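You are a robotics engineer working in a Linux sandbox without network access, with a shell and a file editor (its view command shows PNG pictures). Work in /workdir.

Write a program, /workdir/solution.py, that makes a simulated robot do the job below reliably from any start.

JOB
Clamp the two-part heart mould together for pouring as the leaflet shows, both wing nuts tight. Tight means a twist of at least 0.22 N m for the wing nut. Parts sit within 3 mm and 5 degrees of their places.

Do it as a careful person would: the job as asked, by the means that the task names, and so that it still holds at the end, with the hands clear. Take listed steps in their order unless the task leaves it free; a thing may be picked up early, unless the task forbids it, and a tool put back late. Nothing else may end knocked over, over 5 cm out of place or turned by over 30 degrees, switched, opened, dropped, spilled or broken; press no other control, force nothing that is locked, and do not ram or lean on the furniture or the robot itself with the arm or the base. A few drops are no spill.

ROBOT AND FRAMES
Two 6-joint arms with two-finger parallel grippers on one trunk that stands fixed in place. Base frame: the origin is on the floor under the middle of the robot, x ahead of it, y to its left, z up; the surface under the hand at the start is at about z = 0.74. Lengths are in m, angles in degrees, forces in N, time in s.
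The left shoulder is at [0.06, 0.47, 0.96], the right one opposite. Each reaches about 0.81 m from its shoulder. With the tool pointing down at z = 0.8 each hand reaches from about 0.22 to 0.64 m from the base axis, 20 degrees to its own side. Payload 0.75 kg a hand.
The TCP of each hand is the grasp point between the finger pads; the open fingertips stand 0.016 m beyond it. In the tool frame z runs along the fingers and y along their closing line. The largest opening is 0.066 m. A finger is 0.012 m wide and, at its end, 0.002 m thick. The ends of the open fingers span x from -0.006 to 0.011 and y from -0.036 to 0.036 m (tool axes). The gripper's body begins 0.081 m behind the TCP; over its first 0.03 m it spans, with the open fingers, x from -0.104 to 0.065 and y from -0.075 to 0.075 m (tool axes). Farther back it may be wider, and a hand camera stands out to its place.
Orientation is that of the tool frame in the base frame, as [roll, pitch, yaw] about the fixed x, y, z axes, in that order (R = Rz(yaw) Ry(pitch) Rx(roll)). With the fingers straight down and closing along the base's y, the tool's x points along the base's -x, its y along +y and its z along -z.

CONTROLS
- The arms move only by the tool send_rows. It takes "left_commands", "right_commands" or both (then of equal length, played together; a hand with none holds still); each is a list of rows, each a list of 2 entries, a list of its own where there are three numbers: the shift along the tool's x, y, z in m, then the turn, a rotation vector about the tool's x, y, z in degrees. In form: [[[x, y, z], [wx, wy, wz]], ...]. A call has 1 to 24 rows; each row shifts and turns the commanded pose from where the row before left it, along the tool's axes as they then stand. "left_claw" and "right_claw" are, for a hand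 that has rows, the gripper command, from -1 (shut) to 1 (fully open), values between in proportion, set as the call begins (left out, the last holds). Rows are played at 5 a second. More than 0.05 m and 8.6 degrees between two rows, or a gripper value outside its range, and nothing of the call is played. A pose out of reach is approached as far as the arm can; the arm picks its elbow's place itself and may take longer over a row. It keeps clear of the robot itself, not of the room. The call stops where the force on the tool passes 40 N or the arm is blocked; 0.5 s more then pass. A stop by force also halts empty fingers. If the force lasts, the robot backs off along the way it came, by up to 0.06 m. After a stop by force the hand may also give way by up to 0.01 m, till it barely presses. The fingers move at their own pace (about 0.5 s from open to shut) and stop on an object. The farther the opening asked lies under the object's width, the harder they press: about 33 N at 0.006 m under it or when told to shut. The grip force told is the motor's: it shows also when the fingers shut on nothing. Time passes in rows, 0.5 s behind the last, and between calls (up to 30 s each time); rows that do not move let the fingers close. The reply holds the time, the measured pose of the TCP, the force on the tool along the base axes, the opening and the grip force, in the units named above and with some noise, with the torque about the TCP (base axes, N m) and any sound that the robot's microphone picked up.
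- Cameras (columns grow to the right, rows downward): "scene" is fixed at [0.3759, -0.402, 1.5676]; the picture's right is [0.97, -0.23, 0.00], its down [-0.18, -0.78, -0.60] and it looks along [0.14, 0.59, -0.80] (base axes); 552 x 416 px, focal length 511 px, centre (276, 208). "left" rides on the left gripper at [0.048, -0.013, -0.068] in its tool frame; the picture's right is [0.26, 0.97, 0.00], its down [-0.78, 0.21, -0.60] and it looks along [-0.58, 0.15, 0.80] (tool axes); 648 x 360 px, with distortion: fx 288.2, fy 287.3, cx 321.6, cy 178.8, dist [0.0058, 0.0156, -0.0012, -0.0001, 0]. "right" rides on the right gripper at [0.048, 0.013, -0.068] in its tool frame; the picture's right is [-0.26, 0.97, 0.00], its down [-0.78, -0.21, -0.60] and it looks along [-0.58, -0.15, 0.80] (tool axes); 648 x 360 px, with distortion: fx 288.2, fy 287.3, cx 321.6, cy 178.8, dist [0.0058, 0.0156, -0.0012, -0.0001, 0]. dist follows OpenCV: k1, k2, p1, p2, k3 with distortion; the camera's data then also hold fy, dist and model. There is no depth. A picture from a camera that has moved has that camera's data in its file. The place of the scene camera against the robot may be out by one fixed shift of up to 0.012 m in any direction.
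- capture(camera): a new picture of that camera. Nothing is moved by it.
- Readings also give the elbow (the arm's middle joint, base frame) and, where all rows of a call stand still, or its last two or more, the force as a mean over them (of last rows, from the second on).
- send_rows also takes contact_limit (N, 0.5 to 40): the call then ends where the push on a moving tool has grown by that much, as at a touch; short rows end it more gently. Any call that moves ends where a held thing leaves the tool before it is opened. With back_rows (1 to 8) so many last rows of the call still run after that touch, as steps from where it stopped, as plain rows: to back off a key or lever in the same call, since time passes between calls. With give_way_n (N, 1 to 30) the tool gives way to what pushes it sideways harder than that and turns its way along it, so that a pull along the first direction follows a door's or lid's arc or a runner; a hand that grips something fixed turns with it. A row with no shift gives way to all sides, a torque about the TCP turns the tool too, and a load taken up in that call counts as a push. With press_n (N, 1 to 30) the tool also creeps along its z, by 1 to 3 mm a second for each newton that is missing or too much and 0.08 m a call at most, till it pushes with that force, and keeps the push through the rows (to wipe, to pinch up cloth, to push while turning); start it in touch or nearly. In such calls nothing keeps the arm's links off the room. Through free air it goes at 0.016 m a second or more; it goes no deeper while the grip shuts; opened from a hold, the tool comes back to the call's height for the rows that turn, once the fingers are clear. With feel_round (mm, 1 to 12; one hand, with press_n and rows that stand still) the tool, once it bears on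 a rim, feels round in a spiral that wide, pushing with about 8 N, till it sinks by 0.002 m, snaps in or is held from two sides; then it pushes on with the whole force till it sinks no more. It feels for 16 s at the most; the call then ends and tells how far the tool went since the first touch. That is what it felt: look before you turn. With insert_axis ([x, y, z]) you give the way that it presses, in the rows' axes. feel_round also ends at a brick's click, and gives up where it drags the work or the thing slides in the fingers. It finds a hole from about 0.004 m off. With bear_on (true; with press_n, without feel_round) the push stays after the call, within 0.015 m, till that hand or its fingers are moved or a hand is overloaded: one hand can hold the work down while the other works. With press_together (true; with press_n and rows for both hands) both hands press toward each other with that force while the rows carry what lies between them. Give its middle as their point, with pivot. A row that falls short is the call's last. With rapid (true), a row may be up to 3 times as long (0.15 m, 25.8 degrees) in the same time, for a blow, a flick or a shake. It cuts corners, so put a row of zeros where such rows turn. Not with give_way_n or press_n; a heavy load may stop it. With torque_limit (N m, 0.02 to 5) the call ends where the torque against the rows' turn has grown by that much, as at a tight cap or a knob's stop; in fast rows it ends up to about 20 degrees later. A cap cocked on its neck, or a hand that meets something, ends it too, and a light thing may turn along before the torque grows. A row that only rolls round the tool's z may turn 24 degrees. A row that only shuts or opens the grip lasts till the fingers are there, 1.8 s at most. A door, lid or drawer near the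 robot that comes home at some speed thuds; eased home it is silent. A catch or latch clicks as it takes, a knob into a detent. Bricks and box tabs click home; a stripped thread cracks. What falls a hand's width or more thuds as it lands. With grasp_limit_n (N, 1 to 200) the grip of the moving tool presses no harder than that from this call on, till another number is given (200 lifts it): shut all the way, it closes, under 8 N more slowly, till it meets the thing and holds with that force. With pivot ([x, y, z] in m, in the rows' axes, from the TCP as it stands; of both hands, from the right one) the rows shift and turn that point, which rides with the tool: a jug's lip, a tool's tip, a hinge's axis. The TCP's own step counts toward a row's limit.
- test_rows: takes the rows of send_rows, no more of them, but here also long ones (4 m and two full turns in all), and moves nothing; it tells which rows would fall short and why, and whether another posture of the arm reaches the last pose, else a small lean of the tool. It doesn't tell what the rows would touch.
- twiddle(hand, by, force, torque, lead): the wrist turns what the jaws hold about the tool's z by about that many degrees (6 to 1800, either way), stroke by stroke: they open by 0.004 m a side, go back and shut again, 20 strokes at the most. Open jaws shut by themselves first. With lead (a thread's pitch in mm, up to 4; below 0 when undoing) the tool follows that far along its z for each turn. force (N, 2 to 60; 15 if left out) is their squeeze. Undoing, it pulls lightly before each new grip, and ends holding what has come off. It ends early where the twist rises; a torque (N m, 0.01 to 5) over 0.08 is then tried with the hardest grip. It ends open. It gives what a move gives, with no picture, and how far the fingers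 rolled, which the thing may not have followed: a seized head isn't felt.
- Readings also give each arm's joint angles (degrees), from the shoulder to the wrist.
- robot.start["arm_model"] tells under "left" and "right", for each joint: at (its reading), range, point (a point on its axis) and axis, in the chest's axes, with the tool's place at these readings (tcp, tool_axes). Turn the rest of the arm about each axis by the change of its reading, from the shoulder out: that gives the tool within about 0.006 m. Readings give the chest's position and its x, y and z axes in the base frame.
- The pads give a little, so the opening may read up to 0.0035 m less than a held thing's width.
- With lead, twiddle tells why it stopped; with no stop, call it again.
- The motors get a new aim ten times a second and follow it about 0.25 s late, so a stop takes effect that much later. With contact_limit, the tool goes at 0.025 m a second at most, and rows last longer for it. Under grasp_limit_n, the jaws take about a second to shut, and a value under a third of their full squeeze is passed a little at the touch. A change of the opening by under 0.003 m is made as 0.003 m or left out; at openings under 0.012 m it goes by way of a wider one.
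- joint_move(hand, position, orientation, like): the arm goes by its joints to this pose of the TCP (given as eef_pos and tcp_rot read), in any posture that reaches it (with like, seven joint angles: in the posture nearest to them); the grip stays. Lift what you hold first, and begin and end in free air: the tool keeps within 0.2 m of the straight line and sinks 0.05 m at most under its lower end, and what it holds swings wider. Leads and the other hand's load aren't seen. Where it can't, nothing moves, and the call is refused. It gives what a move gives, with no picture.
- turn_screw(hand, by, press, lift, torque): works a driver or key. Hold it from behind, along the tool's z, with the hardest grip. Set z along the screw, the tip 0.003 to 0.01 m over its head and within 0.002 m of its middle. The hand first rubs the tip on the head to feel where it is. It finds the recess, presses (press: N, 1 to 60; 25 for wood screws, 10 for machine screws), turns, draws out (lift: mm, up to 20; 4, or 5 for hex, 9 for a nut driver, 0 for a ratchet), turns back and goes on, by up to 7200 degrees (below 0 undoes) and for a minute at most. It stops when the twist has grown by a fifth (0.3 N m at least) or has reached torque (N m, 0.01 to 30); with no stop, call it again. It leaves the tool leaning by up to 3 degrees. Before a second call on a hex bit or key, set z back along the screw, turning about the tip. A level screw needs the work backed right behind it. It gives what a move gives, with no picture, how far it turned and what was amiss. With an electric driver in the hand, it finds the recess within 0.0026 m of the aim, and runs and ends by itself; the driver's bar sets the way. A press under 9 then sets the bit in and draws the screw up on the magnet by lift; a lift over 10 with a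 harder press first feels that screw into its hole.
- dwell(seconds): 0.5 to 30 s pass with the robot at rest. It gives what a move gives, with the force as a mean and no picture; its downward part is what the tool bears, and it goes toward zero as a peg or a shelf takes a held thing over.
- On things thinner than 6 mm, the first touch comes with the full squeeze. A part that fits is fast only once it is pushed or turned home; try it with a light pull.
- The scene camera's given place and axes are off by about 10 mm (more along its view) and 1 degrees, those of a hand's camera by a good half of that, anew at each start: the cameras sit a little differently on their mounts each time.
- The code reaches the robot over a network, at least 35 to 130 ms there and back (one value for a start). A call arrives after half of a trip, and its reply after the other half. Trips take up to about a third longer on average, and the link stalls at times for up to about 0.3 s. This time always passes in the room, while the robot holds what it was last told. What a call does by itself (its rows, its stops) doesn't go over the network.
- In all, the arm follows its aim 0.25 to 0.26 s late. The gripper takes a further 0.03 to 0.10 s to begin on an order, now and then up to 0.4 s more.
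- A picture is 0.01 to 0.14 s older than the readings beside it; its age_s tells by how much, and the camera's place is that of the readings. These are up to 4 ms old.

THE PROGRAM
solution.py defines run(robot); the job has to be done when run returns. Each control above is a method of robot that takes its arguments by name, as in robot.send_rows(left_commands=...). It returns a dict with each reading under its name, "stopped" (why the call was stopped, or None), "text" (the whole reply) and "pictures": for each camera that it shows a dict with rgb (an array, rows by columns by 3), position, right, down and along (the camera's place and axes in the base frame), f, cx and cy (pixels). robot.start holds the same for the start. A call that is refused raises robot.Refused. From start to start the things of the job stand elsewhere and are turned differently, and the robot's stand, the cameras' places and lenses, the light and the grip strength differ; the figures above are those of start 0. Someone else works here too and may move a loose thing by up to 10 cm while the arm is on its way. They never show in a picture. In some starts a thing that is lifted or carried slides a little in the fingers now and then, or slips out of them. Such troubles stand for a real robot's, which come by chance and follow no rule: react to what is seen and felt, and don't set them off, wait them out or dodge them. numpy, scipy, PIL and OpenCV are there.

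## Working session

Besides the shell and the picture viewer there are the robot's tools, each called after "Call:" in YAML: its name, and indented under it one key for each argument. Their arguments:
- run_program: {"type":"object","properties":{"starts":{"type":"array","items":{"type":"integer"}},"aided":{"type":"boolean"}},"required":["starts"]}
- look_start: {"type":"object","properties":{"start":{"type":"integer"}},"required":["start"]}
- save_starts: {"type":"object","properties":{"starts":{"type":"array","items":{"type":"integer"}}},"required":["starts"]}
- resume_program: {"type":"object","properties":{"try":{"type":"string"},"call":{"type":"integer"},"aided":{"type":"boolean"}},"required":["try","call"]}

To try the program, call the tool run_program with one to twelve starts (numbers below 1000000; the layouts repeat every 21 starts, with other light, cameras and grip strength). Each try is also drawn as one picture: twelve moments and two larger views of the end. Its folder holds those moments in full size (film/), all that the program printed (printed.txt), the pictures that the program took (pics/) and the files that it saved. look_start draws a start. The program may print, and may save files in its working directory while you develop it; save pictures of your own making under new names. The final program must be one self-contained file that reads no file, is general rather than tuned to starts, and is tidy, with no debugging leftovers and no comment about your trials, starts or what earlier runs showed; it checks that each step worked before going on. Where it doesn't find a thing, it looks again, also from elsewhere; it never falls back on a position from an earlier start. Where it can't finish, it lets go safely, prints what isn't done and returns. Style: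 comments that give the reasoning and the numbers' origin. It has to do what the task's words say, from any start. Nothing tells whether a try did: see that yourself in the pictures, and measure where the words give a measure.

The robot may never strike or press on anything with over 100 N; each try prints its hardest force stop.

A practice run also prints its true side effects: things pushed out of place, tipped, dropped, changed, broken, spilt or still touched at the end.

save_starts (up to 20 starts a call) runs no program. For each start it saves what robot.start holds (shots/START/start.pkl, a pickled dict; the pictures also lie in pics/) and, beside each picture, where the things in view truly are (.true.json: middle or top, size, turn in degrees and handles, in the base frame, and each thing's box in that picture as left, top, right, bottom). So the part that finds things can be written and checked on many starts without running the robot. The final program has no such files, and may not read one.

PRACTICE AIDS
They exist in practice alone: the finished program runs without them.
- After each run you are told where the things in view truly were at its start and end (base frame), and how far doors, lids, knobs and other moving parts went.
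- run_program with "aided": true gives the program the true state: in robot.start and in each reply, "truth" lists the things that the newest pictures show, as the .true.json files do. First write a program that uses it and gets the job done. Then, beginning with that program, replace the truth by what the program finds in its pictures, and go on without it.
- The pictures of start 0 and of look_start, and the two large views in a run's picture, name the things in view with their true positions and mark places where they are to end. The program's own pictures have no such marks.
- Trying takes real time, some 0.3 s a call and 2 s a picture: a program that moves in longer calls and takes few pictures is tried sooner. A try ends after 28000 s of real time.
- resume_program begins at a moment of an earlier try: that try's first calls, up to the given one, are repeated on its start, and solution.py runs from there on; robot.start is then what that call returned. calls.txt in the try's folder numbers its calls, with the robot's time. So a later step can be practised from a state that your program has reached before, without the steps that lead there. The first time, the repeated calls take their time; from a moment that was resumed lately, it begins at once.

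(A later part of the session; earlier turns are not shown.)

```bash
cd /workdir; wc -l dev/src/*.py
```

```text
   129 dev/src/a_geom.py
   116 dev/src/b_models.py
   240 dev/src/c_vision.py
   417 dev/src/d_world.py
   290 dev/src/e_plan.py
   245 dev/src/f_arm.py
   452 dev/src/g_job.py
  1889 total
```

```bash
cd /workdir/dev; cat src/g_job.py
```

```text
# ---------------------------------------------------------------- the job

ASTRIDE, CLEAR = 0.022, 0.052  # openings that pass round a nut's hub, and round its wings
IDLE = 43  # degrees that the fingers turn, from astride the wings, until their edges meet them
# The last joint trails its command by 7 degrees for each N m, which measures a twist better than the torque reading.
SNUG, TIGHT = 1.5, 3.0  # about 0.2 and 0.4 N m
# Fewest and most wriggles at a seat. Bar and funnel can stick a little short of it, too little to feel,
# and a pin that is dragged far swings round in the fingers.
WRIGGLES = dict(bar=(6, 14), funnel=(3, 14), pin=(0, 2))
# The leaflet's order: (what is done, the part, how far it is turned if it's a nut). The first nut waits just
# over the bar and both are made snug before either is tightened, so that the bar stays level.
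STEPS = [("lay the pink half in the fence", "pink", {}), ("set the first pin", "pin 1", {}), ("set the second pin", "pin 2", {}),
         ("lay the blue half on", "blue", {}), ("lay the bar on", "bar", {}),
         ("run the first nut down", "nut 1", dict(gap=0.6 * MM)), ("run the second nut down", "nut 2", dict(lag=SNUG)),
         ("tighten the first nut", "nut 1", dict(lag=TIGHT)), ("tighten the second nut", "nut 2", dict(lag=TIGHT)),
         ("set the funnel in", "funnel", {})]
SIDE = dict(left=1, right=-1)
# x, y, z, yaw and pitch of the left hand for pictures of its half of the table. The right hand mirrors them.
SURVEY = [(0.26, 0.27, 1.0, -60, -10), (0.46, 0.26, 1.0, -60, -10), (0.36, 0.14, 1.0, 15, -10)]


class Unfinished(Exception):
    """The job can't be finished."""


class Job:
    def __init__(self, robot):
        self.world = World({h: shoulder_of(robot.start, h) for h in HANDS}, {h: mount_of(robot.start, h) for h in HANDS})
        self.arms = {hand: Arm(robot, self.world, hand) for hand in HANDS}
        self.parked, self.todo, self.route, self.surveyed = set(), list(STEPS), None, False

    # ------------------------------------------------------------ looking

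    def park(self, hand):
        if hand not in self.parked:
            self.arms[hand].travel(pointing_down(0.27, 0.43 * SIDE[hand], 1.02, 0))
            self.parked.add(hand)

    def use(self, hand):
        """One hand works at a time, while the other waits out of its way."""
        self.park(HANDS[hand == "left"])
        self.parked.discard(hand)
        return self.arms[hand]

    def viewpoint(self, place, distance, hands=HANDS, turned=0):
        """A hand and its pose for a picture of a place. `turned` picks another side to look from."""
        world, options = self.world, []
        relief, (yaw, slant) = Relief(world), rad(grid(np.arange(0, 360, 15), np.arange(18, 56, 9))).T
        for hand in hands:
            cameras = shift(*place) @ turn(2, yaw) @ turn(0, np.pi + slant) @ shift(z=-distance)
            tools = cameras @ inv(world.pose[hand + " camera"])
            cost = strain(world, hand, tools) + (lean(tools) / 40) ** 2 + ((deg(slant) - 25) / 20) ** 2
            cost += 2 * (turned > 0) * np.cos(yaw - 2.1 * turned) + 5 * (world.held(hand) is not None)
            cost[relief.gap_in_passing(tools, WIDEST, np.zeros((0, 3))) < 0.02] = np.inf
            options.append((cost.min(), hand, tools[cost.argmin()]))
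        cost, hand, tool = min(options, key=lambda option: option[0])
        return (hand, tool) if np.isfinite(cost) else None

    def look_from(self, hand, tool, survey=False):
        arm = self.use(hand)
        arm.travel(tool)
        if not self.world.held(hand):
            arm.grip(WIDEST)
        return arm.look(survey)

    def survey(self, needed):
        """Look the table over until these things are found: where one was last, from high up, then from close by.

        The first survey finds all parts and takes all the high views, to map what else stands about.
        """
        world = self.world

        def missing():
            return [name for name in (needed if self.surveyed else THINGS[:-1]) if not world.knows(name)]

        if self.surveyed and not missing():
            return
        views = [self.viewpoint([*T[:2, 3], TABLE + 0.02], 0.26) for name, T in world.last.items() if name not in world.pose]
        views += [(hand, pointing_down(x, y * SIDE[hand], z, yaw * SIDE[hand], pitch))
                  for hand in HANDS[::-1] for x, y, z, yaw, pitch in SURVEY]
        closer = (self.viewpoint([x, y, TABLE], 0.24, turned=turned)
                  for turned in (0, 1) for y in (-0.1, -0.28, 0.08, 0.26, -0.42, 0.42) for x in (0.62, 0.46, 0.3))
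        for k, view in enumerate(itertools.chain(views, closer)):
            if k == len(views) + 18:
                world.doubted.clear()
            if not missing() and (self.surveyed or k >= len(views)):
                break
            if view:
                with contextlib.suppress(Refusal):
                    self.look_from(*view, survey=True)
            if k == len(views) - 1:
                world.chart()
        world.chart()
        if missing():
            raise Unfinished("can't find " + ", ".join(missing()))
        self.surveyed = True

    def confirm(self, name):
        """Look at a thing from up to three sides. Where none shows it, it counts as lost."""
        place = apply(self.world.where(name), shape_of(name).middle[None])[0]
        for turned in range(3):
            view = self.viewpoint(place, 0.15 + shape_of(name).radius, turned=turned)
            if view and name in self.look_from(*view):
                return
            if not self.world.knows(name):
                break
        self.world.doubt(name)
        raise Trouble(f"{name} is not where it was")

    # ------------------------------------------------------------ picking and placing

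    def place_of(self, name):
        return self.world.where(SEATS[name].host) @ SEATS[name].pose

    def placed(self, name):
        """Within 2.5 mm and 3 degrees of its place, which leaves a margin to the 3 mm and 5 degrees allowed."""
        if not self.world.knows(name) or self.world.parent[name] != SEATS[name].host:
            return False
        off = inv(SEATS[name].pose) @ self.world.pose[name]
        askew = off[2, 2] if kind_of(name) in ROUND + ("nut",) else min(off[2, 2], abs(off[0, 0]))
        if name in NUTS:  # the thread will right a loose nut, and take it lower
            return np.linalg.norm(off[:2, 3]) < 0.002 and -0.009 < off[2, 3] < 0.0025 and askew > np.cos(rad(9))
        return np.linalg.norm(off[:2, 3]) < 0.0025 and -0.0035 < off[2, 3] < 0.0015 and askew > np.cos(rad(3))

    def approach(self, arm, route):
        """Bring the hand to 30 mm from its grasp, with two looks on the way. Gives the grasp's pose by those."""
        name = route.name
        planned = goal = route.pose() @ route.grasp
        arm.grip(route.opening)
        for back in (0.075, 0.03):
            arm.travel(goal @ shift(z=-back))
            if name not in arm.look():
                self.world.shunned.append((arm.hand, arm.q))
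                raise Trouble(f"{name} does not show")
            goal = route.pose() @ route.grasp
            if np.linalg.norm(difference(goal, planned) * [1, 1, 1, 0.08, 0.08, 0.08]) > 0.018:
                raise Trouble(f"{name} has moved")
        return goal

    def drag(self, arm, route):
        goal = self.approach(arm, route)
        arm.advance(raised(goal, 0.007), PADS, DOWN, 0.012, 0.003)
        arm.align(goal, PADS, DOWN, 0.0015)
        arm.advance(raised(goal, -0.005), PADS, DOWN, 0.004, nudges=0)
        start = raised(goal, arm.miss(goal, PADS)[2] - 0.003)  # the soft joints turn these 3 mm into some 3 N
        for share in np.linspace(0.2, 1, 5):
            arm.goto(arm.joints(shift(*route.pull * share) @ start))
            note("  drag", arm.miss(shift(*route.pull * share) @ goal, PADS)[:3] / MM, arm.reply[arm.hand + "_contact_force"])  #D
        arm.withdraw(-DOWN, [0.008, 0.04])
        self.world.put(route.name, None, route.end, 4 * SHOVED)
        arm.grip(WIDEST)
        arm.look()
        self.confirm(route.name)

    def take(self, arm, route):
        world, name = self.world, route.name
        world.pose[name] = world.pose[name] @ inv(route.pose()) @ route.best_turn(route.pose(), route.grasp)[0]
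        goal = self.approach(arm, route)
        way, small = goal[:3, 2], route.kind in ("pin", "nut", "funnel")
        arm.advance(goal @ shift(z=-0.016), PADS, way, 0.02, 0.003)
        arm.align(goal, PADS, way, 0.0012 if small else 0.002)
        arm.advance(goal, PADS, way, 0.006)
        arm.align(goal, PADS, way, 0.0009 if small else 0.002)
        arm.grip(0)
        low, high = route.grip.width
        note("width", arm.width)  #D
        route.origin = world.where(name)
        if low < arm.width < high:
            world.clamp(name, arm.hand)
        elif route.rough and 0.008 < arm.width < WIDEST - 0.001:
            world.attach(name, arm.hand)
            world.loosen(name, ASKEW)
        else:
            world.loosen(name, SHOVED)
            world.shunned.append((arm.hand, arm.q))
            self.let_go(arm, route.opening)
            raise Trouble(f"missed {name}")
        route.width = arm.width
        arm.withdraw(-DOWN, [0.003, 0.016, 0.04] if route.kind == "pin" else [0.004, 0.035])

    def let_go(self, arm, opening):
        arm.grip(opening)
        arm.withdraw(-arm.tool[:3, 2], [0.004, 0.025, 0.06])

    def inspect(self, arm, route):
        """A picture tells how the part sits in the fingers now, and where its place is."""
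        shifted = abs(arm.width - route.width) > 0.0025
        if shifted:
            route.width, route.rough = arm.width, True
            self.world.loosen(route.name, 4 * ASKEW)
        arm.look()
        if shifted:
            raise Trouble(f"{route.name} has shifted in the fingers")

    def set_down(self, arm, route, pose, rest):
        """Leave a part on the table, for a better grip or for the other hand."""
        world, name = self.world, route.name
        arm.travel(raised(pose @ inv(world.pose[name]), 0.035))
        self.inspect(arm, route)
        goal, point = pose @ inv(world.pose[name]), world.pose[name][:3, 3]
        arm.advance(raised(goal, 0.008), point, DOWN, 0.015, 0.003)
        arm.advance(goal, point, DOWN, 0.004, 0.0005)
        world.put(name, None, shift(*np.r_[arm.miss(goal, point)[:2], 0]) @ rest, SHOVED / 4)
        self.let_go(arm, route.opening)
        if name not in arm.look() and world.knows(name):  # it has come to rest in another way
            world.forget(name)

    def insert(self, arm, route, pose):
        world, name, seat = self.world, route.name, SEATS[route.name]
        turned = seat.pose @ inv(self.place_of(name)) @ pose
        underside = np.outer([-1, 1], [seat.length, 0, 0])
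        # The funnel has to pass the bar's hole and then the blue half's, which may lie 2 mm apart.
        aside = (world.where("blue") - world.where("bar"))[:2, 3] / 3 if name == "funnel" else np.zeros(2)

        def target():
            if not world.knows(seat.host):
                raise Trouble(f"{seat.host} is not where it was")
            return shift(*aside) @ world.where(seat.host) @ turned @ inv(world.pose[name]), world.pose[name][:3, 3]

        arm.travel(raised(target()[0], max(seat.entry, STUD_TOP * MM + TABLE - pose[2, 3] if seat.length else 0) + 0.025))
        self.inspect(arm, route)
        for attempt in range(4):
            if attempt and seat.length:  # a slab hides its place, so it is tried 2 mm to each side of where that should be
                aside = turn(2, 2.1 * attempt + route.tries)[:2, 0] * 0.002
            goal, point = target()
            arm.advance(raised(goal, seat.entry + 0.009), point, DOWN, 0.02, 0.003)
            self.inspect(arm, route)
            goal, point = target()
            arm.advance(raised(goal, seat.entry + 0.003), point, DOWN, 0.004, 0.0015)
            arm.align(goal, point, DOWN, 0.0007, seat.length)
            left = arm.settle(goal, point, seat.length, min(0.65 * seat.entry, 0.0033), *WRIGGLES.get(route.kind, (0, 14)))
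            # A long part that lands on one end turns in the fingers, so the tool's height alone may deceive.
            self.inspect(arm, route)
            goal, point = target()
            proud = apply(inv(self.place_of(name)) @ world.where(name), underside)[:, 2].max()
            note("left", round(left / MM, 1), "proud", round(proud / MM, 1))  #D
            if proud < min(0.82 * seat.entry, 0.0042):  # a seated part reads 0 to 3 mm high while the arm presses on it
                break
            arm.withdraw(-DOWN, [0.003, seat.entry + 0.016 - arm.miss(goal, point)[2]])
        else:
            raise Trouble(f"{name} does not go in")
        # Counting a nut's turns tells its height better than pictures do, so they aren't let change it.
        unsure = spread([seat.play, seat.play, dict(bar=1.5, funnel=2, nut=0).get(route.kind, 0.2)], [0.4, 0.4, 12 if name in NUTS else 0.5])
        world.put(name, seat.host, turned if name in NUTS else seat.pose, unsure)
        self.let_go(arm, route.opening)
        if name not in arm.look() or name == "funnel":  # its height only shows from a second side
            self.confirm(name)
        note("placed?", name, self.placed(name), untwist(inv(seat.pose) @ world.pose[name]) / [MM, MM, MM, *rad([1, 1, 1])])  #D

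    def pick(self, name):
        self.route = route = Route(self.world, name, self.place_of(name))
        note("route", name, route.hand, round(route.cost, 1), route.rough, (route.grasp[:3, 3] / MM).round(), lean(route.grasp).round())  #D
        if not np.isfinite(route.cost):
            self.world.doubt(name)
            raise Trouble(f"{name} is out of reach")
        arm = self.use(route.hand)
        if SEATS[name].length and route.direct:
            # A slab in the hand hides its place, so the empty hand looks at it first, from the posture it will have there.
            arm.travel(raised(route.best_turn(route.goals, route.grasp)[0] @ route.grasp, 0.085))
            arm.look()
        if route.pull is None:
            self.take(arm, route)
            self.inspect(arm, route)
        else:
            self.drag(arm, route)

    def carrying(self):
        return self.route is not None and self.world.held(self.route.hand) is not None

    def put(self, aside=False):
        """Take the part in the hand to its seat, or a step on the way there. After two failures it gets a new grip."""
        route, arm = self.route, self.use(self.route.hand)
        if route.tries and self.world.knows(SEATS[route.name].host):
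            route.lead_to(self.place_of(route.name))
        route.tries += 1
        pose, rest = route.destination(aside or route.tries > 2)
        note("destination", pose[:3, 3].round(3), rest is None)  #D
        if rest is None:
            self.insert(arm, route, pose)
        else:
            self.set_down(arm, route, pose, rest)

    # ------------------------------------------------------------ turning the nuts

    def station(self, name):
        """The hand that turns a nut, and its pose on the base with the last joint at zero.

        That joint's axis runs through the middle of the wings, and the fingertips stay 6.5 mm over
        the bar, or more where the hand has to lean for the reach.
        """
        world, options = self.world, []
        side, slant = rad(grid(np.arange(0, 360, 15), np.arange(0, 21, 2))).T
        tools = self.place_of(name) @ shift(z=10 * MM) @ turn(2, side) @ turn(1, np.pi - slant) @ shift(z=-(6 + 7 * np.sin(slant)) * MM)
        for hand in HANDS:
            unrolled = tools @ turn(2, -world.joints_for(hand, tools)[0][:, 5])
            cost = strain(world, hand, unrolled) + (deg(slant) / 8) ** 2 + 0.5 * (hand in self.parked)
            options.append((cost.min(), hand, inv(world.where("base")) @ unrolled[cost.argmin()]))
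        cost, hand, station = min(options, key=lambda option: option[0])
        note("station", name, hand, round(cost, 1), lean(station).round())  #D
        if not np.isfinite(cost):
            raise Unfinished(f"{name} can't be reached on its stud")
        return hand, station

    def screw(self, name, gap=-np.inf, lag=SNUG):
        """Run a nut down until it is `gap` over the bar or resists with that `lag` of the last joint.

        The fingers don't grip it, as the hand can't keep to its axis: astride the hub, they push
        the wings round with their edges, half a turn at a stroke.
        """
        world, (hand, station) = self.world, self.station(name)
        arm, unseen = self.use(hand), 0

        def astride():
            wings = (inv(station) @ world.pose[name])[:2, 0]
            start = (deg(np.arctan2(wings[1], wings[0])) + 165) % 180 - 165
            return start, world.where("base") @ station @ turn(2, rad(start))

        arm.grip(CLEAR)
        arm.travel(astride()[1] @ shift(z=-0.04))
        if name not in arm.look() or not self.placed(name):
            raise Trouble(f"{name} is not on its stud")
        goal = astride()[1]
        arm.advance(goal, np.zeros(3), goal[:3, 2], 0.012, 0.002)
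        # While the hand rolls, the other joints creep to the middle of their friction bands.
        trim = rad([0, 0.12, 0.1, 0, 0, 0])
        for _ in range(28):
            start, goal = astride()
            q = arm.joints(goal)
            command = q + arm.band(q)[0] + trim
            arm.aim(command)
            trim[:5] = np.clip(trim + 0.3 * (q - arm.q), -rad(0.6), rad(0.6))[:5]
            unseen = 0 if name in arm.look() else unseen + 1
            if unseen > 3 or not self.placed(name):
                raise Trouble(f"{name} is not on its stud")
            height = world.pose[name][2, 3] - BAR_TOP
            way = min((height - gap) / PITCH * 360, 180, 165 - IDLE - start)
            note("stroke", round(start), "gap", round(height / MM, 2), arm.miss(goal, np.zeros(3))[:3] / MM)  #D
            if way < 40:
                break
            resists = self.stroke(arm, command, start + IDLE, start + IDLE + way, lag, height < 0.0015)
            turned = max(deg(arm.q[5]) - start - IDLE, 0)
            world.pose[name] = raised(world.pose[name], -PITCH * turned / 360) @ turn(2, -rad(turned))
            world.loosen(name, SPUN / 16)
            if not np.allclose(arm.command[:5], command[:5]) or resists:  # a stop has cleared the command
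                arm.aim(np.r_[command[:5], arm.q[5] - rad(10)])
            if resists and height < 0.003:
                break
            if resists:
                raise Trouble(f"{name} binds on its way down")
            arm.grip(CLEAR)
        else:
            raise Trouble(f"{name} does not go down")
        self.let_go(arm, CLEAR)

    def stroke(self, arm, command, touch, end, lag, slowly):
        """One push of the wings, between two angles of the last joint. Gives whether they came to resist with that lag."""
        # A stop acts 0.25 s late and the twist grows by 0.014 N m a degree, so a nut near its seat is turned slowly.
        ends = [touch - 15, *np.arange(touch + 85, end, 100), end] if slowly else [end]
        for k, angle in enumerate(ends):
            ran = arm.roll(angle - deg(arm.command[5]), ASTRIDE, 5 if k else 23, torque_limit=0.2)
            note("  rolled", ran, deg(arm.q[5]).round(1), deg(arm.command[5] - arm.q[5]).round(1), arm.width, arm.reply[arm.hand + "_ft_torque"])  #D
            if not ran:
                break
        if ran or "left the tool" in arm.reply["stopped"]:  # that stop comes from a wing sliding off a finger
            return False
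        angle, trails = deg(arm.q[5]), [0]
        for _ in range(50):
            if angle > 164 or np.less(trails, 1.1).sum() > 4:
                break
            if arm.aim(np.r_[command[:5], rad(angle + 5)]):
                angle += 5
                trails.append(angle - deg(arm.q[5]))
                note("  step", round(angle), round(trails[-1], 1), arm.width, arm.reply[arm.hand + "_ft_torque"])  #D
            # The nut sticks and slips, so the last two steps count together.
            if np.mean(trails[-2:]) > lag or trails[-1] > 1.5 * lag:
                return True
        return False

    # ------------------------------------------------------------ the steps

    def due(self, name):
        """The part to work on for a step: an earlier one that has come out, if nothing covers it yet."""
        top = max([seat.layer for other, seat in SEATS.items() if self.placed(other)], default=0)
        return next(other for other, seat in SEATS.items() if other == name or seat.layer >= top and not self.placed(other))

    def recover(self, name):
        """Get the working hand clear, and find out where the part is now."""
        for hand in set(HANDS) - self.parked:
            arm = self.arms[hand]
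            arm.withdraw(-DOWN if self.world.held(hand) else -arm.tool[:3, 2], [0.004, 0.03])
        if self.world.knows(name) and not self.carrying():
            self.confirm(name)

    def step(self, name, **turning):
        """Fit a part, and turn it if it's a nut. After any trouble, look again and go on from what shows."""
        suspect = None
        for _ in range(18):
            part = None
            try:
                if suspect:
                    self.recover(suspect)
                self.survey(["base"])
                part = self.world.watched = self.due(name)
                self.survey([SEATS[part].host, part])
                if self.placed(part) and not self.carrying():
                    return turning and self.screw(name, **turning)
                if not self.carrying():
                    self.pick(part)
                if self.carrying():
                    self.put(aside=self.route.name != part)
                suspect = None
            except Trouble as trouble:
                note("TROUBLE", trouble)  #D
                suspect = part
        raise Unfinished(f"{name} can't be fitted")

    def assemble(self):
        while self.todo:
            label, name, turning = self.todo[0]
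            checkpoint(self, label)  #D
            self.step(name, **turning)
            del self.todo[0]

    def leave(self):
        """Set down what a hand still holds, and take both hands clear of the work."""
        for attempt in range(6):
            try:
                if self.carrying() and attempt < 3:
                    self.put(aside=True)
                elif self.carrying():  # no free spot is within reach, so it goes straight down onto what is there
                    arm, name = self.arms[self.route.hand], self.route.name
                    arm.advance(raised(arm.tool, TABLE - arm.tool[2, 3]), PADS, DOWN, 0.004, nudges=0)
                    self.world.forget(name)
                    self.let_go(arm, WIDEST)
                for hand in HANDS:
                    self.park(hand)
                return
            except Trouble as trouble:
                print(f"While clearing the hands: {trouble}.")


def run(robot):
    job = Job(robot)
    try:
        job.assemble()
        print("The mould is clamped, both nuts are tight and the funnel is in.")
    except Unfinished as reason:
        print(f"Stopped: {reason}. Not done: {', '.join(label for label, *_ in job.todo)}.")
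    finally:
        job.leave()
```

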